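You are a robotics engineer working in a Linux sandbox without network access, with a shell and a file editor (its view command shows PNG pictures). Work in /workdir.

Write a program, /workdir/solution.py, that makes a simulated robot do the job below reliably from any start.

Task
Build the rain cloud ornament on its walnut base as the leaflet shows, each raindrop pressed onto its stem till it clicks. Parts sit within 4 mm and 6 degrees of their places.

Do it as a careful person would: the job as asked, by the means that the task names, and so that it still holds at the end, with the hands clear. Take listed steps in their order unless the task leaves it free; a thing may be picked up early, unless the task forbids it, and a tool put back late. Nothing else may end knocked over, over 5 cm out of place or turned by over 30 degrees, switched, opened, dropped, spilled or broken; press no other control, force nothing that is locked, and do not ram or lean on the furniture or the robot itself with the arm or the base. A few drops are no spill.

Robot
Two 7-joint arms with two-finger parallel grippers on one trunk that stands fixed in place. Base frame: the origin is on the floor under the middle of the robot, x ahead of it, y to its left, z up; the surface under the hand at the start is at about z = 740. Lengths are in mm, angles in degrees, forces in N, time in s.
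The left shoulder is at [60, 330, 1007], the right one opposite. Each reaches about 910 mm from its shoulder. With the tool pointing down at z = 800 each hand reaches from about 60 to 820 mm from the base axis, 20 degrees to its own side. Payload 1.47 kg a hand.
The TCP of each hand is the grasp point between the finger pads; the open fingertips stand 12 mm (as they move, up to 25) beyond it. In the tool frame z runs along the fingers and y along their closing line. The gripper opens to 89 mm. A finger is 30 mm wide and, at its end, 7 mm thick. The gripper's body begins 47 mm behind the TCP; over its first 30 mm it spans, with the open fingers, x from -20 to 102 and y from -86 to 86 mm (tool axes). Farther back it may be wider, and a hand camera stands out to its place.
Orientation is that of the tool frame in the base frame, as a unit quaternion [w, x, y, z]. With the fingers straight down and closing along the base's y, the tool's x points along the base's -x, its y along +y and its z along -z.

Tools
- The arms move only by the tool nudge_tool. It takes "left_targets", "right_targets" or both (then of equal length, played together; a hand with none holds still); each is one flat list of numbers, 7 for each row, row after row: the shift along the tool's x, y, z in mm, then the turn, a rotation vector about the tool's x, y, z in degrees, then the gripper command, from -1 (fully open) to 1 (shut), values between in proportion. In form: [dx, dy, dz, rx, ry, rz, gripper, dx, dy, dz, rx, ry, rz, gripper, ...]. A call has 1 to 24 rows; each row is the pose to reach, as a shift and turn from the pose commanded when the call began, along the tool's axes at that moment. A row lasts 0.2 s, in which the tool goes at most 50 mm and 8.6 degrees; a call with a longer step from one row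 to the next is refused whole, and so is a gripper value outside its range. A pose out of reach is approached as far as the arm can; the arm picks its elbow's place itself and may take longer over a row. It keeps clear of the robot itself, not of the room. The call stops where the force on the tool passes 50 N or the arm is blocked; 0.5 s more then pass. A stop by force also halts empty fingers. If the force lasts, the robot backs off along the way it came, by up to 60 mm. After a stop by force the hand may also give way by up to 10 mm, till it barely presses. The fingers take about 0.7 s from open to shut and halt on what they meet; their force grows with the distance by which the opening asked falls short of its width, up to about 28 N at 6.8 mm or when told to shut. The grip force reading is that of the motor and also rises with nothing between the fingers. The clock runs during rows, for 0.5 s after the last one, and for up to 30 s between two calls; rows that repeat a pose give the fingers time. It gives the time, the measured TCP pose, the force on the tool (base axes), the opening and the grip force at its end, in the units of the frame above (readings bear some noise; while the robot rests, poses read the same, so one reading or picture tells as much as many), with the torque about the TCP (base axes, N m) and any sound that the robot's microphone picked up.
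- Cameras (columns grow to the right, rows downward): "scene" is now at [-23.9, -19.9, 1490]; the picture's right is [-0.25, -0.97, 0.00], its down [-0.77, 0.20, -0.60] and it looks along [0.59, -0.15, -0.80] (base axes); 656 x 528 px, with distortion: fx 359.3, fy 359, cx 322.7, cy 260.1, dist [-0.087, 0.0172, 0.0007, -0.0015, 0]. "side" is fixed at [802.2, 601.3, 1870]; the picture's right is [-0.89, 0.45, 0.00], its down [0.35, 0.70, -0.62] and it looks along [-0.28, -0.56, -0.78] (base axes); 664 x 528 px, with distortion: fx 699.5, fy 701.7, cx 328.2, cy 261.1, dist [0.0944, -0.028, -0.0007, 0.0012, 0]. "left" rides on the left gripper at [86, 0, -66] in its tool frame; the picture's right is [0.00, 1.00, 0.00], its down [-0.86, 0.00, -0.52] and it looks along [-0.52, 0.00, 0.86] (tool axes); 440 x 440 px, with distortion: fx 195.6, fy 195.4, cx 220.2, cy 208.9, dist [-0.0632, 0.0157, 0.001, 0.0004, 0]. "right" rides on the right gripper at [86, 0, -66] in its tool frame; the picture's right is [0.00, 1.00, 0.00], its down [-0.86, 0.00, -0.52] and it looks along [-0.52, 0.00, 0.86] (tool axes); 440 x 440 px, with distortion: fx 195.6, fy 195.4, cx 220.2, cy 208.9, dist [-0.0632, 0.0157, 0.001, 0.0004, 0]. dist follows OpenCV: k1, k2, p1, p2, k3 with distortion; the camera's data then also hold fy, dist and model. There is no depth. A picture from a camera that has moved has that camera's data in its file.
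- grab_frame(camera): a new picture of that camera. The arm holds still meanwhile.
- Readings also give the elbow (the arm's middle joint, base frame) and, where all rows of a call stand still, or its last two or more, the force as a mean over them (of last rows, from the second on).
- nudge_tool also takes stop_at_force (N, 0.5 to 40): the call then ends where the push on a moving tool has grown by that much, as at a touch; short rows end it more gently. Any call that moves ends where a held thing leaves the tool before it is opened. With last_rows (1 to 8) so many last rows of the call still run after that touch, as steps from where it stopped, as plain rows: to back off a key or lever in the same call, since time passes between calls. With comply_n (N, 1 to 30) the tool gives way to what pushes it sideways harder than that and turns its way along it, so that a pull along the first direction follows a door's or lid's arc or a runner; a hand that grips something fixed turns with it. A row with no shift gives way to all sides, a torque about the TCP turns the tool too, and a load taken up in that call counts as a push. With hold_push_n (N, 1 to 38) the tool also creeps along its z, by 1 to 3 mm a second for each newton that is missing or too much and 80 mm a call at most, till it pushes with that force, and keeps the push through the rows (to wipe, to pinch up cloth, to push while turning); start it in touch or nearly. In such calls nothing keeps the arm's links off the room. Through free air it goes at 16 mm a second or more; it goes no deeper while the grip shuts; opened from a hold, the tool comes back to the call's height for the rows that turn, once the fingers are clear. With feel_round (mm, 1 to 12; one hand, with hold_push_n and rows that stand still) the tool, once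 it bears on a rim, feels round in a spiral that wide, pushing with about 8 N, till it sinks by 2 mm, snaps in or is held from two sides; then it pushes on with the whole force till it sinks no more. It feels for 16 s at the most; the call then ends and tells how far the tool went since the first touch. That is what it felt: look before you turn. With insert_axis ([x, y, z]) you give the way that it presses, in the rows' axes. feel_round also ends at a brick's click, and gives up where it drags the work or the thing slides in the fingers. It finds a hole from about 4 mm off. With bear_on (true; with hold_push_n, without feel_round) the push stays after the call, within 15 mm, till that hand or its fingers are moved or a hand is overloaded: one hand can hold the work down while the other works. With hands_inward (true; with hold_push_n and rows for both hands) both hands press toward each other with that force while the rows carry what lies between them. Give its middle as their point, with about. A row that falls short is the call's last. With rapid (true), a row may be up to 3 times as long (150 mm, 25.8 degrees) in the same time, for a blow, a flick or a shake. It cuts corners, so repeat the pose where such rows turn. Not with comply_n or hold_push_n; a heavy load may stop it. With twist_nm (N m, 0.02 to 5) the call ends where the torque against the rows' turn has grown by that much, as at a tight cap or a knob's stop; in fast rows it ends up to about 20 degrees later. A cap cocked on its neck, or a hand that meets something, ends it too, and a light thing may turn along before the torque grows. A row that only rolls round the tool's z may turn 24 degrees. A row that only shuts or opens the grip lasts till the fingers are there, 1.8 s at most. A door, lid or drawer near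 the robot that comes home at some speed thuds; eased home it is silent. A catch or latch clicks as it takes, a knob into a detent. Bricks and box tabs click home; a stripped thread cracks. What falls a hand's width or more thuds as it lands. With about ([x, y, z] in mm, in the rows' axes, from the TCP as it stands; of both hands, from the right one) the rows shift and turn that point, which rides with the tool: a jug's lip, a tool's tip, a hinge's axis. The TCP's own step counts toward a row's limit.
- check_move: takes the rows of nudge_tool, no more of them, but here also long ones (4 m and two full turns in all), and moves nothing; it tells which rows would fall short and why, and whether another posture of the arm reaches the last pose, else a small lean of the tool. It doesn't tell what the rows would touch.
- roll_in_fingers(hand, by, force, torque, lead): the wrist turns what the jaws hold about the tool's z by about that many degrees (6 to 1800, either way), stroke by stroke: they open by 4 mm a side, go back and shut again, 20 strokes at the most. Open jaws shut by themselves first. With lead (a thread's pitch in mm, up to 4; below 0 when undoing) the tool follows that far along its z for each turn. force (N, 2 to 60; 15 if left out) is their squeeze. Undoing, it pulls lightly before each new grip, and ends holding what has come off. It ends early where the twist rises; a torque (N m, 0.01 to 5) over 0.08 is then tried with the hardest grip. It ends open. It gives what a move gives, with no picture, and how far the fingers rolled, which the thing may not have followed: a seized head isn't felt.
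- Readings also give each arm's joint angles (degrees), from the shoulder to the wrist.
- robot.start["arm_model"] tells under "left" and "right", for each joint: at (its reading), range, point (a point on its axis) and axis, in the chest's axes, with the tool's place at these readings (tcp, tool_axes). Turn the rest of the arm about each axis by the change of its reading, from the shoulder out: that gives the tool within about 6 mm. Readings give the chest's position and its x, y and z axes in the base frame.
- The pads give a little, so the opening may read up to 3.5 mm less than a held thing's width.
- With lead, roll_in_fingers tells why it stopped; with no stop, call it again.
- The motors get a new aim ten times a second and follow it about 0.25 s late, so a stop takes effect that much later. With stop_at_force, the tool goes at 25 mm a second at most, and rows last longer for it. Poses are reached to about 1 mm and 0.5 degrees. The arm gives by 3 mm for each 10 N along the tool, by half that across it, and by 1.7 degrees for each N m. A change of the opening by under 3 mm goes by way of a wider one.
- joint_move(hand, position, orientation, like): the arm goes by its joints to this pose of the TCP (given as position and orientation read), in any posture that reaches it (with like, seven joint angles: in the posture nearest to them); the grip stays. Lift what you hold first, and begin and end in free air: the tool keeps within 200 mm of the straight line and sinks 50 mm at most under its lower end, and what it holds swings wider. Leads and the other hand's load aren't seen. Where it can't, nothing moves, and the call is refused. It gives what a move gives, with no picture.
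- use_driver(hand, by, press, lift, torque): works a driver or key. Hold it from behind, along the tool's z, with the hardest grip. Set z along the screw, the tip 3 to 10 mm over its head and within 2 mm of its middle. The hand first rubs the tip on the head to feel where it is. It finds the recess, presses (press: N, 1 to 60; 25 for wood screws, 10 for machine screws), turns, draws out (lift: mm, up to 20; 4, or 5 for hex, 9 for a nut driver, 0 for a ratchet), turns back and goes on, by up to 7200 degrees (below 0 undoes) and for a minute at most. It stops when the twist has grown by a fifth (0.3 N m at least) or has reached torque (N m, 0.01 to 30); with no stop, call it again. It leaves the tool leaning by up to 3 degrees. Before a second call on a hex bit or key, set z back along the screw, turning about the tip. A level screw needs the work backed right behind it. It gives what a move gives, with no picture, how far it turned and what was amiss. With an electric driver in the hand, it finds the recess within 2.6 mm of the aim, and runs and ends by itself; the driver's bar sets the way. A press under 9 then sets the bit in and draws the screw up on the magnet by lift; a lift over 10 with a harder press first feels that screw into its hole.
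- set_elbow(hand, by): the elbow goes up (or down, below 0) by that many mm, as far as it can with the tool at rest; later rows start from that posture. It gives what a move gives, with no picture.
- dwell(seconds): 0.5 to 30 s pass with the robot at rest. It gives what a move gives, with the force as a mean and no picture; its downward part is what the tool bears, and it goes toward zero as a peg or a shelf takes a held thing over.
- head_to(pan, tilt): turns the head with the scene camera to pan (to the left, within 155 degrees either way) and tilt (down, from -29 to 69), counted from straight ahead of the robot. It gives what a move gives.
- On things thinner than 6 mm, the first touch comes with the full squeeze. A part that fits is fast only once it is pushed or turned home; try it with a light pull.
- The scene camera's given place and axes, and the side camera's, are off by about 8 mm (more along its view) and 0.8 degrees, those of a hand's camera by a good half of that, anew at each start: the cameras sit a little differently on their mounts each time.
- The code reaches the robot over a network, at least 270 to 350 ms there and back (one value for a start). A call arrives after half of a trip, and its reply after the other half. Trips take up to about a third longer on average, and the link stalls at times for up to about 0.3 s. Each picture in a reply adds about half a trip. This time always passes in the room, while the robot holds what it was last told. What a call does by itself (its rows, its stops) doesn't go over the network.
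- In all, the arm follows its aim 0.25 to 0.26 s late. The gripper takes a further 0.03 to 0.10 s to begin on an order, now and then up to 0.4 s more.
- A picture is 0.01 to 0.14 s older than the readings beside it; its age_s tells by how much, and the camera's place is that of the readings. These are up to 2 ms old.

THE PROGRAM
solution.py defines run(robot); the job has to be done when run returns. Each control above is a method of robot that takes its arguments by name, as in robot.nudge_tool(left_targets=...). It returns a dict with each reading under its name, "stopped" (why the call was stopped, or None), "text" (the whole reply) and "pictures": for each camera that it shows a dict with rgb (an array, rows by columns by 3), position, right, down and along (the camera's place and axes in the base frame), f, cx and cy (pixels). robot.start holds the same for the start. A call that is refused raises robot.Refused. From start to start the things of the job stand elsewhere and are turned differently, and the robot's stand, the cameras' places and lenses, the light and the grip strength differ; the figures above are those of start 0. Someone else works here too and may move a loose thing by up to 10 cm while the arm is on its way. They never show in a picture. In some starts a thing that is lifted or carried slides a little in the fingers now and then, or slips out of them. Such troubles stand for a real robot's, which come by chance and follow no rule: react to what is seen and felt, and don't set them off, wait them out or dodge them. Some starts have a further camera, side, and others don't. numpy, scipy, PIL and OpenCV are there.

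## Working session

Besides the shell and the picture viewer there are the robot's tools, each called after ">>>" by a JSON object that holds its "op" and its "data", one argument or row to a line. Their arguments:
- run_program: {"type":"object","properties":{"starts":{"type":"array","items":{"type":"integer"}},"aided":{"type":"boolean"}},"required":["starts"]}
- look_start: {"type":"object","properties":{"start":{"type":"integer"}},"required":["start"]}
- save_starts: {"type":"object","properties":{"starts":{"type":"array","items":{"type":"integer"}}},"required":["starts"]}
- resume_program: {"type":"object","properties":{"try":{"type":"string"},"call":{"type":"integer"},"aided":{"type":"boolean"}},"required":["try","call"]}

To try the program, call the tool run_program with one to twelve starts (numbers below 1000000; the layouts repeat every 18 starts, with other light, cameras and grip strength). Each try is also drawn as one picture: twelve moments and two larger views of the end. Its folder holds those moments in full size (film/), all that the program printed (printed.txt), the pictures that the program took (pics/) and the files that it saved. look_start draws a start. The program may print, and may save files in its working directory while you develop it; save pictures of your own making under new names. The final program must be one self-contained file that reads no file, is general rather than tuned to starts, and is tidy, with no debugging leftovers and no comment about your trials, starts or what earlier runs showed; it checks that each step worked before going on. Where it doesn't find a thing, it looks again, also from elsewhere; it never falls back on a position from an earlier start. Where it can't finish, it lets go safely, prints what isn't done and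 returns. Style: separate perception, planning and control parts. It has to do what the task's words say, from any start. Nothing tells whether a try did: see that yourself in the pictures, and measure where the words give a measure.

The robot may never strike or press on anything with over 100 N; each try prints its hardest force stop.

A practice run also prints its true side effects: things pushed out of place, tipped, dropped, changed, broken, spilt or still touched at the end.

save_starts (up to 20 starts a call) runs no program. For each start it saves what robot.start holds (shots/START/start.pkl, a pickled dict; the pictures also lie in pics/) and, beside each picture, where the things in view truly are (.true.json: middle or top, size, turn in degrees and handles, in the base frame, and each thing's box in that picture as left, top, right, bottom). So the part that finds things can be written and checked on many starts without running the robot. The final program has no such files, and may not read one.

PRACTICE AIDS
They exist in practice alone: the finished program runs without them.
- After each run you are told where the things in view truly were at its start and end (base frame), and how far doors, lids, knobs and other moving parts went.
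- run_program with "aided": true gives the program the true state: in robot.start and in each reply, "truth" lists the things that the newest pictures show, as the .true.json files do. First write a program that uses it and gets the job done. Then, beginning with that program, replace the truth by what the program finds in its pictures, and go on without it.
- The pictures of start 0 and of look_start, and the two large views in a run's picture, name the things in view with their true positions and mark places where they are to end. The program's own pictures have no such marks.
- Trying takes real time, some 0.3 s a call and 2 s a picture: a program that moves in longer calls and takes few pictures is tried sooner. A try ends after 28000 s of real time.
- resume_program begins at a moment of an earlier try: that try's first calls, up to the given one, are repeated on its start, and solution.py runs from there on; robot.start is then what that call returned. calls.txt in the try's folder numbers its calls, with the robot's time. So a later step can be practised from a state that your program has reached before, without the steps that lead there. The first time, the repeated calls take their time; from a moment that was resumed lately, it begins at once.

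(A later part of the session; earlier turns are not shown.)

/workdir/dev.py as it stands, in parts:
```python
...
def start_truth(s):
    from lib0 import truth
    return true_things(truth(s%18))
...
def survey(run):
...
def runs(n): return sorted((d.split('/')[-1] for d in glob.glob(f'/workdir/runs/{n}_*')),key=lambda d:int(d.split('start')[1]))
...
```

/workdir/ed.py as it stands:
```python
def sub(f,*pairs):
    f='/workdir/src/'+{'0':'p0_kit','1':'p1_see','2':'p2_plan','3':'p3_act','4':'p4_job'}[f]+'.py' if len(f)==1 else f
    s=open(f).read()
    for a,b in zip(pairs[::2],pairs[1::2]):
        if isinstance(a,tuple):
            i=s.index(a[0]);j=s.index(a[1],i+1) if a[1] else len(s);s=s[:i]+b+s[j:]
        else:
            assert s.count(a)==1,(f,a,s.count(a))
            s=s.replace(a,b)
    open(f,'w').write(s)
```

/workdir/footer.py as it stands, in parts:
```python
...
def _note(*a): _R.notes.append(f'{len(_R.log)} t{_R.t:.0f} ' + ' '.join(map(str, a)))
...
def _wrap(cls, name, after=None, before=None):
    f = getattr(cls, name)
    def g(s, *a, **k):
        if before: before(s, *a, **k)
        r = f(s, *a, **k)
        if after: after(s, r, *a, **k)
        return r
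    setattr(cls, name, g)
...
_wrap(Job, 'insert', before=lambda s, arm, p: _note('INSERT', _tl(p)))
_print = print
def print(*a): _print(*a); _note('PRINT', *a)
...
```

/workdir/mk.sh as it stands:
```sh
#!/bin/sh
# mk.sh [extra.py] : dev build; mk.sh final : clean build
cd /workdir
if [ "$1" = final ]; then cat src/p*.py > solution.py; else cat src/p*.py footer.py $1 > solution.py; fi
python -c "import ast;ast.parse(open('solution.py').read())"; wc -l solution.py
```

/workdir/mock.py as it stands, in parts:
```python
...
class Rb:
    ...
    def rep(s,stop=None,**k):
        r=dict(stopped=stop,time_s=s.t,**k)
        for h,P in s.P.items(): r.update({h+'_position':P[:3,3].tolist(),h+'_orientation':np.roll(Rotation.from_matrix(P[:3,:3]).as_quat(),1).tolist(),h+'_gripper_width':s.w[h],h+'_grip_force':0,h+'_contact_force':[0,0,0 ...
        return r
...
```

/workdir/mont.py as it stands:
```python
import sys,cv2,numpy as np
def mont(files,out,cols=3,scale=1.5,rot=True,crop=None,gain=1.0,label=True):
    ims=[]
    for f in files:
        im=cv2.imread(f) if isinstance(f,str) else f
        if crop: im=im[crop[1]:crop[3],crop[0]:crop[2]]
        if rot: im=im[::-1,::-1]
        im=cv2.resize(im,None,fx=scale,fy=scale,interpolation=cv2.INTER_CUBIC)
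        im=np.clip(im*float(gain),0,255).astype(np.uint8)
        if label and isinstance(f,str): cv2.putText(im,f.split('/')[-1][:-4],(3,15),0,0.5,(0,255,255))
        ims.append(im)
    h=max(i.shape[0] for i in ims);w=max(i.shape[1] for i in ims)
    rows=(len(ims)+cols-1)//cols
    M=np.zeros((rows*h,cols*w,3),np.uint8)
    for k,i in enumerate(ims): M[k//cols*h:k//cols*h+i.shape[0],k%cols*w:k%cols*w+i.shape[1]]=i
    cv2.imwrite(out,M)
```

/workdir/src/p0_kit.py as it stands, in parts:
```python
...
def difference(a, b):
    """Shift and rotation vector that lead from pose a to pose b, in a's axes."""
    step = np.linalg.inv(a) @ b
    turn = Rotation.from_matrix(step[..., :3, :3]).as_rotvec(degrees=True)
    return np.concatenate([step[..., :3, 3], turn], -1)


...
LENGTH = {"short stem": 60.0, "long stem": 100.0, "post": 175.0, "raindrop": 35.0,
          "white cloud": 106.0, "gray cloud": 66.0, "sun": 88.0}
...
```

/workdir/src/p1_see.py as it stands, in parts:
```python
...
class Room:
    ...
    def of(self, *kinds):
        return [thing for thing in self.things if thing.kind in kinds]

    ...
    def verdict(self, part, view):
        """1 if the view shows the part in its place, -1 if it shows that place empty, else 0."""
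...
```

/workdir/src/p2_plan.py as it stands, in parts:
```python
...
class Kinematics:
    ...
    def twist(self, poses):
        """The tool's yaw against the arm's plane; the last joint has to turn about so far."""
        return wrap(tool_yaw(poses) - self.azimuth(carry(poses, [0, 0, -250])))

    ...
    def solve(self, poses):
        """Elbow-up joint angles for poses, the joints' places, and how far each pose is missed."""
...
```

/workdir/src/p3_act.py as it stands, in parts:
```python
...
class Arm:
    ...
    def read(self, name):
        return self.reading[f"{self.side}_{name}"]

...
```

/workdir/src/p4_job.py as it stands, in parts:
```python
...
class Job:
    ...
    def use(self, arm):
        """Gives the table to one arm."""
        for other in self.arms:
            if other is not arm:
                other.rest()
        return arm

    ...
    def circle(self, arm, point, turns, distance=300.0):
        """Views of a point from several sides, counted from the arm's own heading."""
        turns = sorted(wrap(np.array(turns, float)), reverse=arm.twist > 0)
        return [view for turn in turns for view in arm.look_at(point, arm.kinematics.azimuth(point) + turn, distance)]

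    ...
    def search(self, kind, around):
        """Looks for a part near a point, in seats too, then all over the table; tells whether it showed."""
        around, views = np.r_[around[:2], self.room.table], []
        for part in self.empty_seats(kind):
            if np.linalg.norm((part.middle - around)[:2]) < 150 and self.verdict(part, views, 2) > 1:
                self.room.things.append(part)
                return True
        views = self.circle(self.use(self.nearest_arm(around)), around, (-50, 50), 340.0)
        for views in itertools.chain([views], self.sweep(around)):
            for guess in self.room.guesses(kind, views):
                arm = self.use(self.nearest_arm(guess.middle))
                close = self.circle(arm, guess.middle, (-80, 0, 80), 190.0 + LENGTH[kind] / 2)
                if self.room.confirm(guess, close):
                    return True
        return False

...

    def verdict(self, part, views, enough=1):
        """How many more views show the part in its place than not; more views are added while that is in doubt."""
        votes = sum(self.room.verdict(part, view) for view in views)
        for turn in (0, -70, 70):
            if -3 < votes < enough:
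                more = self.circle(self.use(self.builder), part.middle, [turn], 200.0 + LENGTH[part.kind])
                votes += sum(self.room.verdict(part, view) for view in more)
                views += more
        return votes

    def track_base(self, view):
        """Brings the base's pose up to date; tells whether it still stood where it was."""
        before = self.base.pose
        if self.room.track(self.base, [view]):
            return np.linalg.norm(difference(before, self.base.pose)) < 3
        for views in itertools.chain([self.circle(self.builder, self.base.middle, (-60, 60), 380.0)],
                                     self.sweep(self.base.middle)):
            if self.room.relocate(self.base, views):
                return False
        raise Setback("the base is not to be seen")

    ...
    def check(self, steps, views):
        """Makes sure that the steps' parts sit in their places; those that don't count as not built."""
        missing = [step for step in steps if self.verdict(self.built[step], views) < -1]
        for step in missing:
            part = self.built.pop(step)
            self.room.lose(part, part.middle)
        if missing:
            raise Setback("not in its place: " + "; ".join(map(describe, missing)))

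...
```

```bash
cd /workdir; cat > e9.py <<'E'
from ed import sub
sub('4','self.verdict(part, views, 2) > 1:','self.tally(part, views, 2)[0] > 1:',
('    def verdict(self, part, views, enough=1):','    def track_base'),'''    def tally(self, part, views, enough=1):
        """How many views show the part in its place, and how many don't; more are added while that is in doubt."""
        verdicts = [self.room.verdict(part, view) for view in views]
        for turn in (0, -70, 70):
            if verdicts.count(1) < enough and verdicts.count(-1) < 4 / enough:
                more = self.circle(self.use(self.builder), part.middle, [turn], 200.0 + LENGTH[part.kind])
                verdicts += [self.room.verdict(part, view) for view in more]
                views += more
        return verdicts.count(1), verdicts.count(-1)

''',
'''        missing = [step for step in steps if self.verdict(self.built[step], views) < -1]
''','''        tallies = {step: self.tally(self.built[step], views) for step in steps}
        missing = [step for step, (there, gone) in tallies.items() if gone > 1 and not there]
''')
sub('/workdir/footer.py',"_print = print","_wrap(Arm, 'unwind', before=lambda s, g: _note('UNWIND', s.side, int(s.askew), np.int32(s.read('joint angles'))), after=lambda s, r, g: _note('unwound', int(s.askew), difference(s.aim, s.pose)))\n_print = print")
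sub('/workdir/mock.py',"[0,0,0,0,0,0,-s.K[h].sense*s.K[h].twist(P)]","s.K[h].solve(P[None])[0][0]")
E
python e9.py; ./mk.sh; (time OMP_NUM_THREADS=1 timeout 550 python mock.py 3 1 7) 2>&1 | tail -12 & 
cat > t31.py <<'E'
from dev import *
for run in runs('011')+runs('012'):
    t=time.time();room,M,views,ov=survey(run);tr=start_truth(int(run.split('start')[1]))
    e={}
    for u in room.things:
        c=[x for x in tr if x.kind==u.kind]
        if c: e.setdefault(u.kind[:5],[]).append(min(np.linalg.norm((x.middle-u.middle)[:2]) for x in c))
    print(run,len(room.of('leaflet')),' '.join(f'{k}{len(v)}:{max(v):.1f}' for k,v in e.items()),f'{time.time()-t:.0f}s',flush=True)
E
OMP_NUM_THREADS=1 timeout 550 python t31.py; wait
```

```text
1938 solution.py
011_start0 2 base1:0.3 rack1:0.6 short3:0.7 long 2:0.6 post2:0.6 holde1:1.0 gray 1:0.9 sun1:1.1 white1:0.3 raind5:1.1 7s
011_start2 2 base1:0.6 rack1:0.5 short3:0.5 long 2:0.5 post2:0.5 holde1:0.7 gray 1:0.6 sun1:0.7 white1:1.1 raind5:0.9 7s
011_start4 2 base1:0.7 rack1:1.1 short3:1.1 long 2:1.1 post2:1.2 holde1:0.8 gray 1:0.8 sun1:0.8 white1:0.9 raind5:1.3 7s
011_start6 2 base1:0.7 rack1:0.7 short3:0.6 long 2:0.8 post2:0.8 holde1:0.9 gray 1:0.9 sun1:0.9 white1:0.5 raind5:1.2 7s
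011_start8 2 base1:1.0 rack1:1.5 short3:1.6 long 2:1.6 post2:1.6 holde1:1.1 gray 1:1.1 sun1:1.1 white1:1.1 raind5:1.6 7s
011_start9 2 base1:0.7 rack1:0.5 short3:0.6 long 2:0.5 post2:0.6 holde1:0.4 gray 1:0.3 sun1:0.4 white1:0.4 raind5:1.6 7s
short stem at -72 mm: the short stem slipped out of the fingers
raindrop at +0 mm: the raindrop slipped out of the fingers
post at -110 mm: there is no free way for the hand
The ornament is built.
t 643.9000000000092 cpu 46

real	0m46.388s
user	0m45.787s
sys	0m0.297s
011_start10 2 base1:1.3 rack1:0.8 short3:0.8 long 2:0.8 post2:0.8 holde1:0.6 gray 1:0.7 sun1:0.6 white1:0.9 raind5:1.3 7s
011_start12 2 base1:0.4 rack1:0.3 short3:0.3 long 2:0.3 post2:0.3 holde1:0.2 gray 1:0.2 sun1:0.2 white1:0.5 raind5:1.0 7s
011_start13 2 base1:0.2 rack1:0.5 short3:0.4 long 2:0.5 post2:0.5 holde1:0.1 gray 1:0.1 sun1:0.1 white1:1.5 raind5:0.9 7s
011_start14 2 base1:0.6 rack1:1.1 short3:1.1 long 2:1.1 post2:1.2 holde1:0.5 gray 1:0.5 sun1:0.6 white1:0.3 raind5:1.6 7s
011_start15 2 base1:1.2 rack1:1.4 short3:1.4 long 2:1.4 post2:1.4 holde1:1.1 gray 1:1.1 sun1:1.1 white1:1.0 raind5:1.6 7s
011_start17 2 base1:1.3 rack1:0.7 short3:0.7 long 2:0.8 post2:0.8 holde1:1.1 gray 1:1.2 sun1:1.1 white1:2.4 raind5:1.4 7s
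012_start0 2 base1:0.4 rack1:0.4 short3:0.7 long 2:0.4 post2:0.6 holde1:0.7 gray 1:0.6 sun1:0.8 white1:0.3 raind5:1.3 7s
012_start1 2 base1:0.5 rack1:0.8 short3:0.8 long 2:0.8 post2:0.8 holde1:0.2 gray 1:0.3 sun1:0.2 white1:0.2 raind5:0.9 7s
012_start2 2 base1:0.6 rack1:0.5 short3:0.5 long 2:0.6 post2:0.6 holde1:0.9 gray 1:0.8 sun1:1.0 white1:1.3 raind5:0.9 7s
012_start3 2 base1:1.2 rack1:0.5 short3:0.6 long 2:0.5 post2:0.5 holde1:1.5 gray 1:1.5 sun1:1.5 white1:1.9 raind5:1.7 7s
012_start4 2 base1:0.6 rack1:1.0 short3:1.0 long 2:1.0 post2:1.0 holde1:0.8 gray 1:0.8 sun1:0.8 white1:0.9 raind5:1.2 6s
012_start5 2 base1:0.8 rack1:1.3 short3:1.3 long 2:1.4 post2:1.4 holde1:0.4 gray 1:0.4 sun1:0.4 white1:0.7 raind5:0.9 6s
012_start6 2 base1:0.9 rack1:0.8 short3:0.9 long 2:0.9 post2:1.0 holde1:0.8 gray 1:0.8 sun1:0.9 white1:0.6 raind5:1.2 7s
012_start8 2 base1:0.8 rack1:1.2 short3:1.2 long 2:1.2 post2:1.3 holde1:0.9 gray 1:0.9 sun1:1.0 white1:1.0 raind5:1.5 7s
012_start11 2 base1:0.5 rack1:0.5 short3:0.5 long 2:0.5 post2:0.6 holde1:0.5 gray 1:0.4 sun1:0.5 white1:0.8 raind5:1.2 7s
012_start12 2 base1:0.4 rack1:0.4 short3:0.4 long 2:0.4 post2:0.4 holde1:0.3 gray 1:0.3 sun1:0.4 white1:0.7 raind5:0.8 7s
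012_start13 2 base1:0.3 rack1:0.5 short3:0.5 long 2:0.5 post2:0.5 holde1:0.1 gray 1:0.2 sun1:0.1 white1:1.5 raind5:1.0 7s
012_start16 2 base1:0.6 rack1:0.4 short3:0.5 long 2:0.4 post2:0.5 holde1:0.8 gray 1:0.8 sun1:0.9 white1:0.3 raind5:1.2 8s
```

```bash
cd /workdir; grep -n -B6 -A4 "no free way" /tmp/notes.txt | cut -c1-150; grep -c UNWIND /tmp/notes.txt
```

```text
94-217 t380 track base True 0.87 [ 0.4  0.1 -0.1] true-est None
95-217 t380 INSERT [ 578. -132.  851.] yaw101 tilt-61
96-220 t385 HEARD snap
97-220 t385 feel 3 [ 0.  -0.   4.7] [0, 0, 0] stop
98-223 t387 SEATED ('raindrop', 36) [ 578. -132.  914.] yaw101 tilt-61 [ 56  43 -21  80 -37  90 -53]
99-223 t387 TAKE r post [643. -15. 849.] yaw-75 tilt-30 cost0.9
100:223 t387 PRINT post at -110 mm: there is no free way for the hand
101-226 t391 TAKE r post [637. 111. 849.] yaw165 tilt-30 cost1.0
102-230 t399 feel 4 [ 0. -0. -0.] [0, 0, 0] 
103-234 t408 track base True 0.87 [-0.1 -0.3  0.1] true-est None
104-234 t408 INSERT [ 569. -291.  852.] yaw116 tilt-30
5
```

>>> {"op": "run_program", "data": {
  "starts": [19,21,23,25,26,28,29,31,33,34,35,52],
  "aided": true
}}

```text
start 19: the program ran to its end; ended at 853 s after 357 calls; force stops 0; side effects: none; picture: runs/014_start19/film.png
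truly, at the start (base frame, mm): walnut base middle [585.0, -260.0, 753.0], turned -90.0 degrees; brass post middle [642.0, 60.0, 832.0], turned -90.0 degrees; brass post middle [642.0, -60.0, 832.0], turned -90.0 degrees; short stem middle [598.0, 40.0, 775.0], turned -90.0 degrees; long stem middle [642.0, 20.0, 795.0], turned -90.0 degrees; short stem middle [598.0, 0.0, 775.0], turned -90.0 degrees; long stem middle [642.0, -20.0, 795.0], turned -90.0 degrees; short stem middle [598.0, -40.0, 775.0], turned -90.0 degrees; white cloud middle [671.0, -351.0, 793.0], turned -86.0 degrees; small gray cloud middle [540.0, -460.0, 779.0], turned -90.0 degrees; sun middle [540.0, -550.0, 790.0], turned -90.0 degrees; raindrop middle [382.0, -30.0, 758.0], turned 172.0 degrees; raindrop middle [515.0, -77.0, 758.0], turned 115.0 degrees; raindrop middle [380.0, -278.0, 758.0], turned -170.0 degrees; raindrop middle [707.0, -13.0, 758.0], turned -55.0 degrees; raindrop middle [699.0, -179.0, 758.0], turned 164.0 degrees
truly, at the end (base frame, mm): walnut base middle [584.0, -260.0, 753.0], turned -90.0 degrees; brass post middle [584.0, -370.0, 835.0], turned -90.0 degrees; brass post middle [584.0, -150.0, 835.0], turned -120.0 degrees; short stem middle [584.0, -260.0, 778.0], turned -117.0 degrees; long stem middle [584.0, -296.0, 798.0], turned -120.0 degrees; short stem middle [584.0, -188.0, 778.0], turned -105.0 degrees; long stem middle [584.0, -224.0, 798.0], turned -120.0 degrees; short stem middle [584.0, -332.0, 778.0], turned -75.0 degrees; white cloud middle [585.0, -260.0, 956.0], turned -90.0 degrees; small gray cloud middle [585.0, -200.0, 1002.0], turned -90.0 degrees; sun middle [585.0, -320.0, 1013.0], turned -90.0 degrees; raindrop middle [584.0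, -188.0, 817.0], turned 145.0 degrees; raindrop middle [584.0, -296.0, 857.0], turned 164.0 degrees; raindrop middle [584.0, -332.0, 817.0], turned 98.0 degrees; raindrop middle [584.0, -224.0, 857.0], turned -144.0 degrees; raindrop middle [584.0, -260.0, 817.0], turned -168.0 degrees
raindrop at +0 mm: the raindrop slipped out of the fingers
The ornament is built.
t 853.2 cpu 46

start 21: the program ran to its end; ended at 848 s after 389 calls; force stops 0; side effects: none; picture: runs/014_start21/film.png
truly, at the start (base frame, mm): walnut base middle [579.0, -186.0, 753.0], turned 86.0 degrees; brass post middle [642.0, 110.0, 832.0], turned -90.0 degrees; brass post middle [642.0, -10.0, 832.0], turned -90.0 degrees; short stem middle [598.0, 90.0, 775.0], turned -90.0 degrees; long stem middle [642.0, 70.0, 795.0], turned -90.0 degrees; short stem middle [598.0, 50.0, 775.0], turned -90.0 degrees; long stem middle [642.0, 30.0, 795.0], turned -90.0 degrees; short stem middle [598.0, 10.0, 775.0], turned -90.0 degrees; white cloud middle [728.0, -444.0, 793.0], turned -62.0 degrees; small gray cloud middle [540.0, -410.0, 779.0], turned -90.0 degrees; sun middle [540.0, -500.0, 790.0], turned -90.0 degrees; raindrop middle [527.0, 66.0, 758.0], turned 57.0 degrees; raindrop middle [447.0, -204.0, 758.0], turned 116.0 degrees; raindrop middle [476.0, -155.0, 758.0], turned 71.0 degrees; raindrop middle [482.0, 200.0, 758.0], turned 16.0 degrees; raindrop middle [417.0, -395.0, 758.0], turned 148.0 degrees
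truly, at the end (base frame, mm): walnut base middle [579.0, -186.0, 753.0], turned 86.0 degrees; brass post middle [586.0, -76.0, 835.0], turned -64.0 degrees; brass post middle [571.0, -296.0, 835.0], turned -109.0 degrees; short stem middle [579.0, -186.0, 778.0], turned -107.0 degrees; long stem middle [582.0, -150.0, 798.0], turned -45.0 degrees; short stem middle [574.0, -258.0, 778.0], turned -124.0 degrees; long stem middle [577.0, -222.0, 798.0], turned -124.0 degrees; short stem middle [584.0, -114.0, 778.0], turned -95.0 degrees; white cloud middle [579.0, -186.0, 956.0], turned 86.0 degrees; small gray cloud middle [574.0, -245.0, 1002.0], turned 86.0 degrees; sun middle [583.0, -126.0, 1013.0], turned 86.0 degrees; raindrop middle [574.0, -258.0, 817.0], turned -3.0 degrees; raindrop middle [584.0, -114.0, 817.0], turned 123.0 degrees; raindrop middle [577.0, -222.0, 857.0], turned 35.0 degrees; raindrop middle [579.0, -186.0, 817.0], turned -41.0 degrees; raindrop middle [582.0, -150.0, 857.0], turned 167.0 degrees
long stem at +36 mm: the long stem didn't go in
The ornament is built.
t 847.4 cpu 41

start 23: the program ran to its end; ended at 734 s after 323 calls; force stops 0; side effects: none; picture: runs/014_start23/film.png
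truly, at the start (base frame, mm): walnut base middle [450.0, -180.0, 753.0], turned -15.0 degrees; brass post middle [642.0, 110.0, 832.0], turned -90.0 degrees; brass post middle [642.0, -10.0, 832.0], turned -90.0 degrees; short stem middle [598.0, 90.0, 775.0], turned -90.0 degrees; long stem middle [642.0, 70.0, 795.0], turned -90.0 degrees; short stem middle [598.0, 50.0, 775.0], turned -90.0 degrees; long stem middle [642.0, 30.0, 795.0], turned -90.0 degrees; short stem middle [598.0, 10.0, 775.0], turned -90.0 degrees; white cloud middle [642.0, -451.0, 793.0], turned -87.0 degrees; small gray cloud middle [540.0, -410.0, 779.0], turned -90.0 degrees; sun middle [540.0, -500.0, 790.0], turned -90.0 degrees; raindrop middle [796.0, 67.0, 758.0], turned 179.0 degrees; raindrop middle [710.0, 101.0, 758.0], turned -68.0 degrees; raindrop middle [384.0, 33.0, 758.0], turned -38.0 degrees; raindrop middle [471.0, -348.0, 758.0], turned -62.0 degrees; raindrop middle [447.0, -56.0, 758.0], turned -167.0 degrees
truly, at the end (base frame, mm): walnut base middle [450.0, -179.0, 753.0], turned -15.0 degrees; brass post middle [556.0, -208.0, 835.0], turned -15.0 degrees; brass post middle [344.0, -150.0, 835.0], turned -60.0 degrees; short stem middle [380.0, -161.0, 778.0], turned 180.0 degrees; long stem middle [415.0, -170.0, 798.0], turned 15.0 degrees; short stem middle [450.0, -179.0, 778.0], turned -105.0 degrees; long stem middle [485.0, -189.0, 798.0], turned -150.0 degrees; short stem middle [520.0, -198.0, 778.0], turned -165.0 degrees; white cloud middle [450.0, -179.0, 956.0], turned -15.0 degrees; small gray cloud middle [392.0, -163.0, 1002.0], turned -15.0 degrees; sun middle [507.0, -194.0, 1013.0], turned -15.0 degrees; raindrop middle [485.0, -189.0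, 857.0], turned 13.0 degrees; raindrop middle [415.0, -170.0, 857.0], turned -42.0 degrees; raindrop middle [380.0, -161.0, 817.0], turned -68.0 degrees; raindrop middle [520.0, -198.0, 817.0], turned -51.0 degrees; raindrop middle [450.0, -179.0, 817.0], turned 163.0 degrees
The ornament is built.
t 733.4 cpu 38

start 25: the program ran to its end; ended at 778 s after 339 calls; force stops 0; side effects: none; picture: runs/014_start25/film.png
truly, at the start (base frame, mm): walnut base middle [606.0, -183.0, 753.0], turned -91.0 degrees; brass post middle [642.0, 110.0, 832.0], turned -90.0 degrees; brass post middle [642.0, -10.0, 832.0], turned -90.0 degrees; short stem middle [598.0, 90.0, 775.0], turned -90.0 degrees; long stem middle [642.0, 70.0, 795.0], turned -90.0 degrees; short stem middle [598.0, 50.0, 775.0], turned -90.0 degrees; long stem middle [642.0, 30.0, 795.0], turned -90.0 degrees; short stem middle [598.0, 10.0, 775.0], turned -90.0 degrees; white cloud middle [692.0, -431.0, 793.0], turned -90.0 degrees; small gray cloud middle [540.0, -410.0, 779.0], turned -90.0 degrees; sun middle [540.0, -500.0, 790.0], turned -90.0 degrees; raindrop middle [326.0, -143.0, 758.0], turned -133.0 degrees; raindrop middle [716.0, -133.0, 758.0], turned 165.0 degrees; raindrop middle [747.0, 181.0, 758.0], turned -100.0 degrees; raindrop middle [419.0, 25.0, 758.0], turned 10.0 degrees; raindrop middle [481.0, 78.0, 758.0], turned 133.0 degrees
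truly, at the end (base frame, mm): walnut base middle [605.0, -183.0, 753.0], turned -91.0 degrees; brass post middle [603.0, -293.0, 835.0], turned -90.0 degrees; brass post middle [606.0, -73.0, 835.0], turned -76.0 degrees; short stem middle [605.0, -183.0, 778.0], turned -121.0 degrees; long stem middle [604.0, -219.0, 798.0], turned -46.0 degrees; short stem middle [605.0, -111.0, 778.0], turned -105.0 degrees; long stem middle [605.0, -147.0, 798.0], turned -121.0 degrees; short stem middle [604.0, -255.0, 778.0], turned -105.0 degrees; white cloud middle [605.0, -183.0, 956.0], turned -91.0 degrees; small gray cloud middle [605.0, -123.0, 1002.0], turned -91.0 degrees; sun middle [605.0, -243.0, 1013.0], turned -91.0 degrees; raindrop middle [605.0, -147.0, 857.0], turned 154.0 degrees; raindrop middle [604.0, -255.0, 817.0], turned -164.0 degrees; raindrop middle [604.0, -219.0, 857.0], turned 82.0 degrees; raindrop middle [605.0, -111.0, 817.0], turned -3.0 degrees; raindrop middle [605.0, -183.0, 817.0], turned 110.0 degrees
The ornament is built.
t 777.8 cpu 41

start 26: the program ran to its end; ended at 777 s after 327 calls; force stops 0; side effects: none; picture: runs/014_start26/film.png
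truly, at the start (base frame, mm): walnut base middle [590.0, -200.0, 753.0], turned -86.0 degrees; brass post middle [642.0, 110.0, 832.0], turned -90.0 degrees; brass post middle [642.0, -10.0, 832.0], turned -90.0 degrees; short stem middle [598.0, 90.0, 775.0], turned -90.0 degrees; long stem middle [642.0, 70.0, 795.0], turned -90.0 degrees; short stem middle [598.0, 50.0, 775.0], turned -90.0 degrees; long stem middle [642.0, 30.0, 795.0], turned -90.0 degrees; short stem middle [598.0, 10.0, 775.0], turned -90.0 degrees; white cloud middle [703.0, -427.0, 793.0], turned -99.0 degrees; small gray cloud middle [540.0, -410.0, 779.0], turned -90.0 degrees; sun middle [540.0, -500.0, 790.0], turned -90.0 degrees; raindrop middle [336.0, 12.0, 758.0], turned 145.0 degrees; raindrop middle [388.0, -81.0, 758.0], turned -47.0 degrees; raindrop middle [468.0, 102.0, 758.0], turned 151.0 degrees; raindrop middle [677.0, 177.0, 758.0], turned 152.0 degrees; raindrop middle [477.0, -176.0, 758.0], turned -167.0 degrees
truly, at the end (base frame, mm): walnut base middle [590.0, -200.0, 753.0], turned -86.0 degrees; brass post middle [597.0, -310.0, 835.0], turned -86.0 degrees; brass post middle [583.0, -90.0, 835.0], turned -72.0 degrees; short stem middle [590.0, -200.0, 778.0], turned -117.0 degrees; long stem middle [593.0, -236.0, 798.0], turned -41.0 degrees; short stem middle [586.0, -128.0, 778.0], turned -101.0 degrees; long stem middle [588.0, -164.0, 798.0], turned -131.0 degrees; short stem middle [595.0, -272.0, 778.0], turned -116.0 degrees; white cloud middle [590.0, -200.0, 956.0], turned -86.0 degrees; small gray cloud middle [587.0, -140.0, 1002.0], turned -86.0 degrees; sun middle [594.0, -260.0, 1013.0], turned -87.0 degrees; raindrop middle [588.0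, -164.0, 857.0], turned 77.0 degrees; raindrop middle [595.0, -272.0, 817.0], turned -77.0 degrees; raindrop middle [590.0, -200.0, 817.0], turned 121.0 degrees; raindrop middle [593.0, -236.0, 857.0], turned 111.0 degrees; raindrop middle [586.0, -128.0, 817.0], turned -163.0 degrees
The ornament is built.
t 777.0 cpu 40

start 28: the program ran to its end; ended at 632 s after 272 calls; force stops 0; side effects: none; picture: runs/014_start28/film.png
truly, at the start (base frame, mm): walnut base middle [417.0, -348.0, 753.0], turned -86.0 degrees; brass post middle [692.0, 60.0, 832.0], turned -90.0 degrees; brass post middle [692.0, -60.0, 832.0], turned -90.0 degrees; short stem middle [648.0, 40.0, 775.0], turned -90.0 degrees; long stem middle [692.0, 20.0, 795.0], turned -90.0 degrees; short stem middle [648.0, 0.0, 775.0], turned -90.0 degrees; long stem middle [692.0, -20.0, 795.0], turned -90.0 degrees; short stem middle [648.0, -40.0, 775.0], turned -90.0 degrees; white cloud middle [675.0, -339.0, 793.0], turned -89.0 degrees; small gray cloud middle [590.0, -460.0, 779.0], turned -90.0 degrees; sun middle [590.0, -550.0, 790.0], turned -90.0 degrees; raindrop middle [548.0, -125.0, 758.0], turned -175.0 degrees; raindrop middle [763.0, -176.0, 758.0], turned 64.0 degrees; raindrop middle [729.0, 87.0, 758.0], turned -38.0 degrees; raindrop middle [778.0, -36.0, 758.0], turned -52.0 degrees; raindrop middle [548.0, 18.0, 758.0], turned 106.0 degrees
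truly, at the end (base frame, mm): walnut base middle [417.0, -348.0, 753.0], turned -86.0 degrees; brass post middle [692.0, 60.0, 832.0], turned -90.0 degrees; brass post middle [692.0, -60.0, 832.0], turned -90.0 degrees; short stem middle [412.0, -276.0, 778.0], turned 169.0 degrees; long stem middle [415.0, -312.0, 798.0], turned -56.0 degrees; short stem middle [417.0, -347.0, 778.0], turned 140.0 degrees; long stem middle [420.0, -383.0, 798.0], turned 140.0 degrees; short stem middle [423.0, -419.0, 778.0], turned -26.0 degrees; white cloud middle [675.0, -339.0, 793.0], turned -89.0 degrees; small gray cloud middle [590.0, -460.0, 779.0], turned -90.0 degrees; sun middle [590.0, -550.0, 790.0], turned -90.0 degrees; raindrop middle [412.0, -276.0, 817.0], turned 167.0 degrees; raindrop middle [423.0, -419.0, 817.0], turned 129.0 degrees; raindrop middle [729.0, 87.0, 758.0], turned -38.0 degrees; raindrop middle [415.0, -312.0, 857.0], turned -22.0 degrees; raindrop middle [417.0, -347.0, 817.0], turned 64.0 degrees
raindrop at +36 mm: no hand can get at the raindrop
raindrop at +36 mm: no hand can get at the raindrop
raindrop at +36 mm: no hand can get at the raindrop
raindrop at +36 mm: no hand can get at the raindrop
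raindrop at +36 mm: no hand can get at the raindrop
raindrop at +36 mm: no hand can get at the raindrop
raindrop at +36 mm: no hand can get at the raindrop
raindrop at +36 mm: no hand can get at the raindrop
Giving up: raindrop at +36 mm failed 8 times
Not done: raindrop at +36 mm; post at -110 mm; post at +110 mm; white cloud at +0 mm; sun at +60 mm; gray cloud at -60 mm
t 632.3 cpu 85

start 29: the program ran to its end; ended at 1093 s after 452 calls; force stops 3, the hardest at 75 N; side effects: none; picture: runs/014_start29/film.png
truly, at the start (base frame, mm): walnut base middle [538.0, -144.0, 753.0], turned -4.0 degrees; brass post middle [692.0, 110.0, 832.0], turned -90.0 degrees; brass post middle [692.0, -10.0, 832.0], turned -90.0 degrees; short stem middle [648.0, 90.0, 775.0], turned -90.0 degrees; long stem middle [692.0, 70.0, 795.0], turned -90.0 degrees; short stem middle [648.0, 50.0, 775.0], turned -90.0 degrees; long stem middle [692.0, 30.0, 795.0], turned -90.0 degrees; short stem middle [648.0, 10.0, 775.0], turned -90.0 degrees; white cloud middle [720.0, -415.0, 793.0], turned -66.0 degrees; small gray cloud middle [590.0, -410.0, 779.0], turned -90.0 degrees; sun middle [590.0, -500.0, 790.0], turned -90.0 degrees; raindrop middle [536.0, 144.0, 758.0], turned -12.0 degrees; raindrop middle [757.0, -147.0, 758.0], turned -122.0 degrees; raindrop middle [750.0, 145.0, 758.0], turned -160.0 degrees; raindrop middle [558.0, 63.0, 758.0], turned 125.0 degrees; raindrop middle [544.0, -424.0, 758.0], turned -43.0 degrees
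truly, at the end (base frame, mm): walnut base middle [538.0, -144.0, 753.0], turned -4.0 degrees; brass post middle [648.0, -151.0, 835.0], turned -59.0 degrees; brass post middle [428.0, -137.0, 835.0], turned -15.0 degrees; short stem middle [610.0, -148.0, 778.0], turned -108.0 degrees; long stem middle [502.0, -143.0, 798.0], turned -61.0 degrees; short stem middle [466.0, -139.0, 778.0], turned -94.0 degrees; long stem middle [574.0, -148.0, 798.0], turned -61.0 degrees; short stem middle [538.0, -144.0, 778.0], turned -154.0 degrees; white cloud middle [535.0, -252.0, 752.0], turned -1.0 degrees; small gray cloud middle [590.0, -410.0, 779.0], turned -90.0 degrees; sun middle [590.0, -500.0, 790.0], turned -90.0 degrees; raindrop middle [466.0, -139.0, 817.0], turned -16.0 degrees; raindrop middle [610.0, -148.0, 817.0], turned -151.0 degrees; raindrop middle [574.0, -150.0, 857.0], turned -16.0 degrees; raindrop middle [538.0, -144.0, 817.0], turned 130.0 degrees; raindrop middle [501.0, -146.0, 857.0], turned -45.0 degrees
raindrop at +36 mm: the raindrop slipped out of the fingers
raindrop at +36 mm: the left arm fell short: stopped in row 12 (left hand): the force on the tool passed its limit at 64 N (the readings are from after the stop); the commanded pose is now the measured one
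raindrop at +36 mm: the left arm fell short: stopped in row 4 (left hand): the force on the tool passed its limit at 75 N (the readings are from after the stop); the commanded pose is now the measured one
raindrop at +36 mm: the left arm fell short: stopped in row 3 (left hand): the force on the tool passed its limit at 67 N (the readings are from after the stop); the commanded pose is now the measured one
white cloud at +0 mm: the white cloud slipped out of the fingers
white cloud at +0 mm: no hand can get at the white cloud
white cloud at +0 mm: no hand can get at the white cloud
white cloud at +0 mm: no hand can get at the white cloud
white cloud at +0 mm: no hand can get at the white cloud
white cloud at +0 mm: no hand can get at the white cloud
white cloud at +0 mm: no hand can get at the white cloud
white cloud at +0 mm: no hand can get at the white cloud
Giving up: white cloud at +0 mm failed 8 times
Not done: white cloud at +0 mm; sun at +60 mm; gray cloud at -60 mm
t 1092.5 cpu 185

start 31: the program ran to its end; ended at 718 s after 313 calls; force stops 0; side effects: none; picture: runs/014_start31/film.png
truly, at the start (base frame, mm): walnut base middle [580.0, -204.0, 753.0], turned -90.0 degrees; brass post middle [642.0, 110.0, 832.0], turned -90.0 degrees; brass post middle [642.0, -10.0, 832.0], turned -90.0 degrees; short stem middle [598.0, 90.0, 775.0], turned -90.0 degrees; long stem middle [642.0, 70.0, 795.0], turned -90.0 degrees; short stem middle [598.0, 50.0, 775.0], turned -90.0 degrees; long stem middle [642.0, 30.0, 795.0], turned -90.0 degrees; short stem middle [598.0, 10.0, 775.0], turned -90.0 degrees; white cloud middle [720.0, -402.0, 793.0], turned -102.0 degrees; small gray cloud middle [540.0, -410.0, 779.0], turned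 -90.0 degrees; sun middle [540.0, -500.0, 790.0], turned -90.0 degrees; raindrop middle [710.0, 95.0, 758.0], turned 130.0 degrees; raindrop middle [715.0, -64.0, 758.0], turned -39.0 degrees; raindrop middle [545.0, 138.0, 758.0], turned 22.0 degrees; raindrop middle [394.0, 66.0, 758.0], turned 97.0 degrees; raindrop middle [432.0, -394.0, 758.0], turned 118.0 degrees
truly, at the end (base frame, mm): walnut base middle [580.0, -204.0, 753.0], turned -90.0 degrees; brass post middle [577.0, -315.0, 836.0], turned -78.0 degrees; brass post middle [576.0, -95.0, 836.0], turned -123.0 degrees; short stem middle [580.0, -204.0, 778.0], turned -120.0 degrees; long stem middle [581.0, -240.0, 798.0], turned -45.0 degrees; short stem middle [580.0, -132.0, 778.0], turned -105.0 degrees; long stem middle [581.0, -168.0, 798.0], turned -155.0 degrees; short stem middle [581.0, -276.0, 778.0], turned -60.0 degrees; white cloud middle [568.0, -205.0, 956.0], turned -90.0 degrees; small gray cloud middle [562.0, -145.0, 1002.0], turned -90.0 degrees; sun middle [561.0, -265.0, 1012.0], turned -90.0 degrees; raindrop middle [581.0, -240.0, 857.0], turned 137.0 degrees; raindrop middle [581.0, -276.0, 817.0], turned -22.0 degrees; raindrop middle [581.0, -168.0, 857.0], turned -53.0 degrees; raindrop middle [580.0, -204.0, 817.0], turned 51.0 degrees; raindrop middle [580.0, -132.0, 817.0], turned 142.0 degrees
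The ornament is built.
t 717.9 cpu 39

start 33: the program ran to its end; ended at 725 s after 322 calls; force stops 0; side effects: none; picture: runs/014_start33/film.png
truly, at the start (base frame, mm): walnut base middle [584.0, -214.0, 753.0], turned -92.0 degrees; brass post middle [642.0, 110.0, 832.0], turned -90.0 degrees; brass post middle [642.0, -10.0, 832.0], turned -90.0 degrees; short stem middle [598.0, 90.0, 775.0], turned -90.0 degrees; long stem middle [642.0, 70.0, 795.0], turned -90.0 degrees; short stem middle [598.0, 50.0, 775.0], turned -90.0 degrees; long stem middle [642.0, 30.0, 795.0], turned -90.0 degrees; short stem middle [598.0, 10.0, 775.0], turned -90.0 degrees; white cloud middle [765.0, -406.0, 793.0], turned -78.0 degrees; small gray cloud middle [540.0, -410.0, 779.0], turned -90.0 degrees; sun middle [540.0, -500.0, 790.0], turned -90.0 degrees; raindrop middle [354.0, -176.0, 758.0], turned -152.0 degrees; raindrop middle [450.0, 89.0, 758.0], turned 29.0 degrees; raindrop middle [483.0, -118.0, 758.0], turned 174.0 degrees; raindrop middle [450.0, -348.0, 758.0], turned -29.0 degrees; raindrop middle [462.0, -6.0, 758.0], turned 157.0 degrees
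truly, at the end (base frame, mm): walnut base middle [582.0, -213.0, 753.0], turned -92.0 degrees; brass post middle [578.0, -323.0, 835.0], turned -93.0 degrees; brass post middle [586.0, -103.0, 835.0], turned -137.0 degrees; short stem middle [582.0, -213.0, 778.0], turned -123.0 degrees; long stem middle [581.0, -249.0, 798.0], turned -47.0 degrees; short stem middle [585.0, -141.0, 778.0], turned -107.0 degrees; long stem middle [583.0, -177.0, 798.0], turned -137.0 degrees; short stem middle [579.0, -285.0, 778.0], turned -167.0 degrees; white cloud middle [582.0, -214.0, 956.0], turned -92.0 degrees; small gray cloud middle [585.0, -154.0, 1002.0], turned -92.0 degrees; sun middle [580.0, -274.0, 1013.0], turned -92.0 degrees; raindrop middle [581.0, -249.0, 857.0], turned -134.0 degrees; raindrop middle [582.0, -213.0, 817.0], turned -6.0 degrees; raindrop middle [579.0, -285.0, 817.0], turned 147.0 degrees; raindrop middle [583.0, -177.0, 857.0], turned -21.0 degrees; raindrop middle [585.0, -141.0, 817.0], turned 141.0 degrees
The ornament is built.
t 725.1 cpu 37

start 34: the program ran to its end; ended at 699 s after 313 calls; force stops 0; side effects: none; picture: runs/014_start34/film.png
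truly, at the start (base frame, mm): walnut base middle [614.0, -302.0, 753.0], turned 90.0 degrees; brass post middle [642.0, 110.0, 832.0], turned -90.0 degrees; brass post middle [642.0, -10.0, 832.0], turned -90.0 degrees; short stem middle [598.0, 90.0, 775.0], turned -90.0 degrees; long stem middle [642.0, 70.0, 795.0], turned -90.0 degrees; short stem middle [598.0, 50.0, 775.0], turned -90.0 degrees; long stem middle [642.0, 30.0, 795.0], turned -90.0 degrees; short stem middle [598.0, 10.0, 775.0], turned -90.0 degrees; white cloud middle [700.0, -401.0, 793.0], turned -87.0 degrees; small gray cloud middle [540.0, -410.0, 779.0], turned -90.0 degrees; sun middle [540.0, -500.0, 790.0], turned -90.0 degrees; raindrop middle [452.0, -38.0, 758.0], turned 117.0 degrees; raindrop middle [585.0, -69.0, 758.0], turned -170.0 degrees; raindrop middle [426.0, -102.0, 758.0], turned -81.0 degrees; raindrop middle [506.0, 175.0, 758.0], turned -95.0 degrees; raindrop middle [469.0, -189.0, 758.0], turned -13.0 degrees
truly, at the end (base frame, mm): walnut base middle [614.0, -302.0, 753.0], turned 90.0 degrees; brass post middle [614.0, -192.0, 835.0], turned -120.0 degrees; brass post middle [614.0, -411.0, 835.0], turned -105.0 degrees; short stem middle [614.0, -302.0, 778.0], turned -121.0 degrees; long stem middle [614.0, -266.0, 798.0], turned -45.0 degrees; short stem middle [614.0, -373.0, 778.0], turned -135.0 degrees; long stem middle [614.0, -338.0, 798.0], turned -135.0 degrees; short stem middle [614.0, -229.0, 778.0], turned -120.0 degrees; white cloud middle [615.0, -301.0, 956.0], turned 90.0 degrees; small gray cloud middle [615.0, -361.0, 1002.0], turned 90.0 degrees; sun middle [615.0, -241.0, 1013.0], turned 90.0 degrees; raindrop middle [614.0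, -373.0, 817.0], turned 75.0 degrees; raindrop middle [614.0, -266.0, 857.0], turned -168.0 degrees; raindrop middle [614.0, -229.0, 817.0], turned -103.0 degrees; raindrop middle [614.0, -338.0, 857.0], turned -154.0 degrees; raindrop middle [614.0, -302.0, 817.0], turned -34.0 degrees
The ornament is built.
t 699.2 cpu 38

start 35: the program ran to its end; ended at 706 s after 313 calls; force stops 0; side effects: none; picture: runs/014_start35/film.png
truly, at the start (base frame, mm): walnut base middle [577.0, -184.0, 753.0], turned -76.0 degrees; brass post middle [642.0, 110.0, 832.0], turned -90.0 degrees; brass post middle [642.0, -10.0, 832.0], turned -90.0 degrees; short stem middle [598.0, 90.0, 775.0], turned -90.0 degrees; long stem middle [642.0, 70.0, 795.0], turned -90.0 degrees; short stem middle [598.0, 50.0, 775.0], turned -90.0 degrees; long stem middle [642.0, 30.0, 795.0], turned -90.0 degrees; short stem middle [598.0, 10.0, 775.0], turned -90.0 degrees; white cloud middle [754.0, -419.0, 793.0], turned -103.0 degrees; small gray cloud middle [540.0, -410.0, 779.0], turned -90.0 degrees; sun middle [540.0, -500.0, 790.0], turned -90.0 degrees; raindrop middle [686.0, -52.0, 758.0], turned -3.0 degrees; raindrop middle [434.0, 121.0, 758.0], turned 82.0 degrees; raindrop middle [425.0, 20.0, 758.0], turned 65.0 degrees; raindrop middle [369.0, -86.0, 758.0], turned 85.0 degrees; raindrop middle [699.0, 71.0, 758.0], turned -121.0 degrees
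truly, at the end (base frame, mm): walnut base middle [577.0, -184.0, 753.0], turned -76.0 degrees; brass post middle [603.0, -291.0, 835.0], turned -76.0 degrees; brass post middle [550.0, -77.0, 835.0], turned -121.0 degrees; short stem middle [577.0, -184.0, 778.0], turned -122.0 degrees; long stem middle [585.0, -219.0, 798.0], turned -122.0 degrees; short stem middle [560.0, -114.0, 778.0], turned -106.0 degrees; long stem middle [568.0, -149.0, 798.0], turned -121.0 degrees; short stem middle [594.0, -254.0, 778.0], turned -166.0 degrees; white cloud middle [577.0, -184.0, 956.0], turned -76.0 degrees; small gray cloud middle [563.0, -126.0, 1002.0], turned -76.0 degrees; sun middle [591.0, -242.0, 1013.0], turned -77.0 degrees; raindrop middle [568.0, -149.0, 857.0], turned -6.0 degrees; raindrop middle [577.0, -184.0, 817.0], turned 52.0 degrees; raindrop middle [560.0, -114.0, 817.0], turned 37.0 degrees; raindrop middle [594.0, -254.0, 817.0], turned 57.0 degrees; raindrop middle [585.0, -219.0, 857.0], turned -91.0 degrees
The ornament is built.
t 706.3 cpu 38

start 52: the program ran to its end; ended at 826 s after 358 calls; force stops 0; side effects: none; picture: runs/014_start52/film.png
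truly, at the start (base frame, mm): walnut base middle [614.0, -302.0, 753.0], turned 90.0 degrees; brass post middle [642.0, 110.0, 832.0], turned -90.0 degrees; brass post middle [642.0, -10.0, 832.0], turned -90.0 degrees; short stem middle [598.0, 90.0, 775.0], turned -90.0 degrees; long stem middle [642.0, 70.0, 795.0], turned -90.0 degrees; short stem middle [598.0, 50.0, 775.0], turned -90.0 degrees; long stem middle [642.0, 30.0, 795.0], turned -90.0 degrees; short stem middle [598.0, 10.0, 775.0], turned -90.0 degrees; white cloud middle [700.0, -401.0, 793.0], turned -87.0 degrees; small gray cloud middle [540.0, -410.0, 779.0], turned -90.0 degrees; sun middle [540.0, -500.0, 790.0], turned -90.0 degrees; raindrop middle [452.0, -38.0, 758.0], turned 117.0 degrees; raindrop middle [585.0, -69.0, 758.0], turned -170.0 degrees; raindrop middle [426.0, -102.0, 758.0], turned -81.0 degrees; raindrop middle [506.0, 175.0, 758.0], turned -95.0 degrees; raindrop middle [469.0, -189.0, 758.0], turned -13.0 degrees
truly, at the end (base frame, mm): walnut base middle [615.0, -302.0, 753.0], turned 90.0 degrees; brass post middle [615.0, -192.0, 835.0], turned -120.0 degrees; brass post middle [616.0, -412.0, 835.0], turned -105.0 degrees; short stem middle [615.0, -302.0, 778.0], turned -120.0 degrees; long stem middle [615.0, -266.0, 798.0], turned -45.0 degrees; short stem middle [615.0, -374.0, 778.0], turned -135.0 degrees; long stem middle [615.0, -338.0, 798.0], turned -144.0 degrees; short stem middle [615.0, -230.0, 778.0], turned -119.0 degrees; white cloud middle [616.0, -302.0, 956.0], turned 90.0 degrees; small gray cloud middle [616.0, -361.0, 1002.0], turned 90.0 degrees; sun middle [616.0, -242.0, 1013.0], turned 90.0 degrees; raindrop middle [615.0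, -374.0, 817.0], turned 88.0 degrees; raindrop middle [615.0, -266.0, 857.0], turned 62.0 degrees; raindrop middle [615.0, -230.0, 817.0], turned -111.0 degrees; raindrop middle [615.0, -338.0, 857.0], turned -164.0 degrees; raindrop middle [615.0, -302.0, 817.0], turned -17.0 degrees
raindrop at +36 mm: the raindrop slipped out of the fingers
The ornament is built.
t 826.1 cpu 50
```

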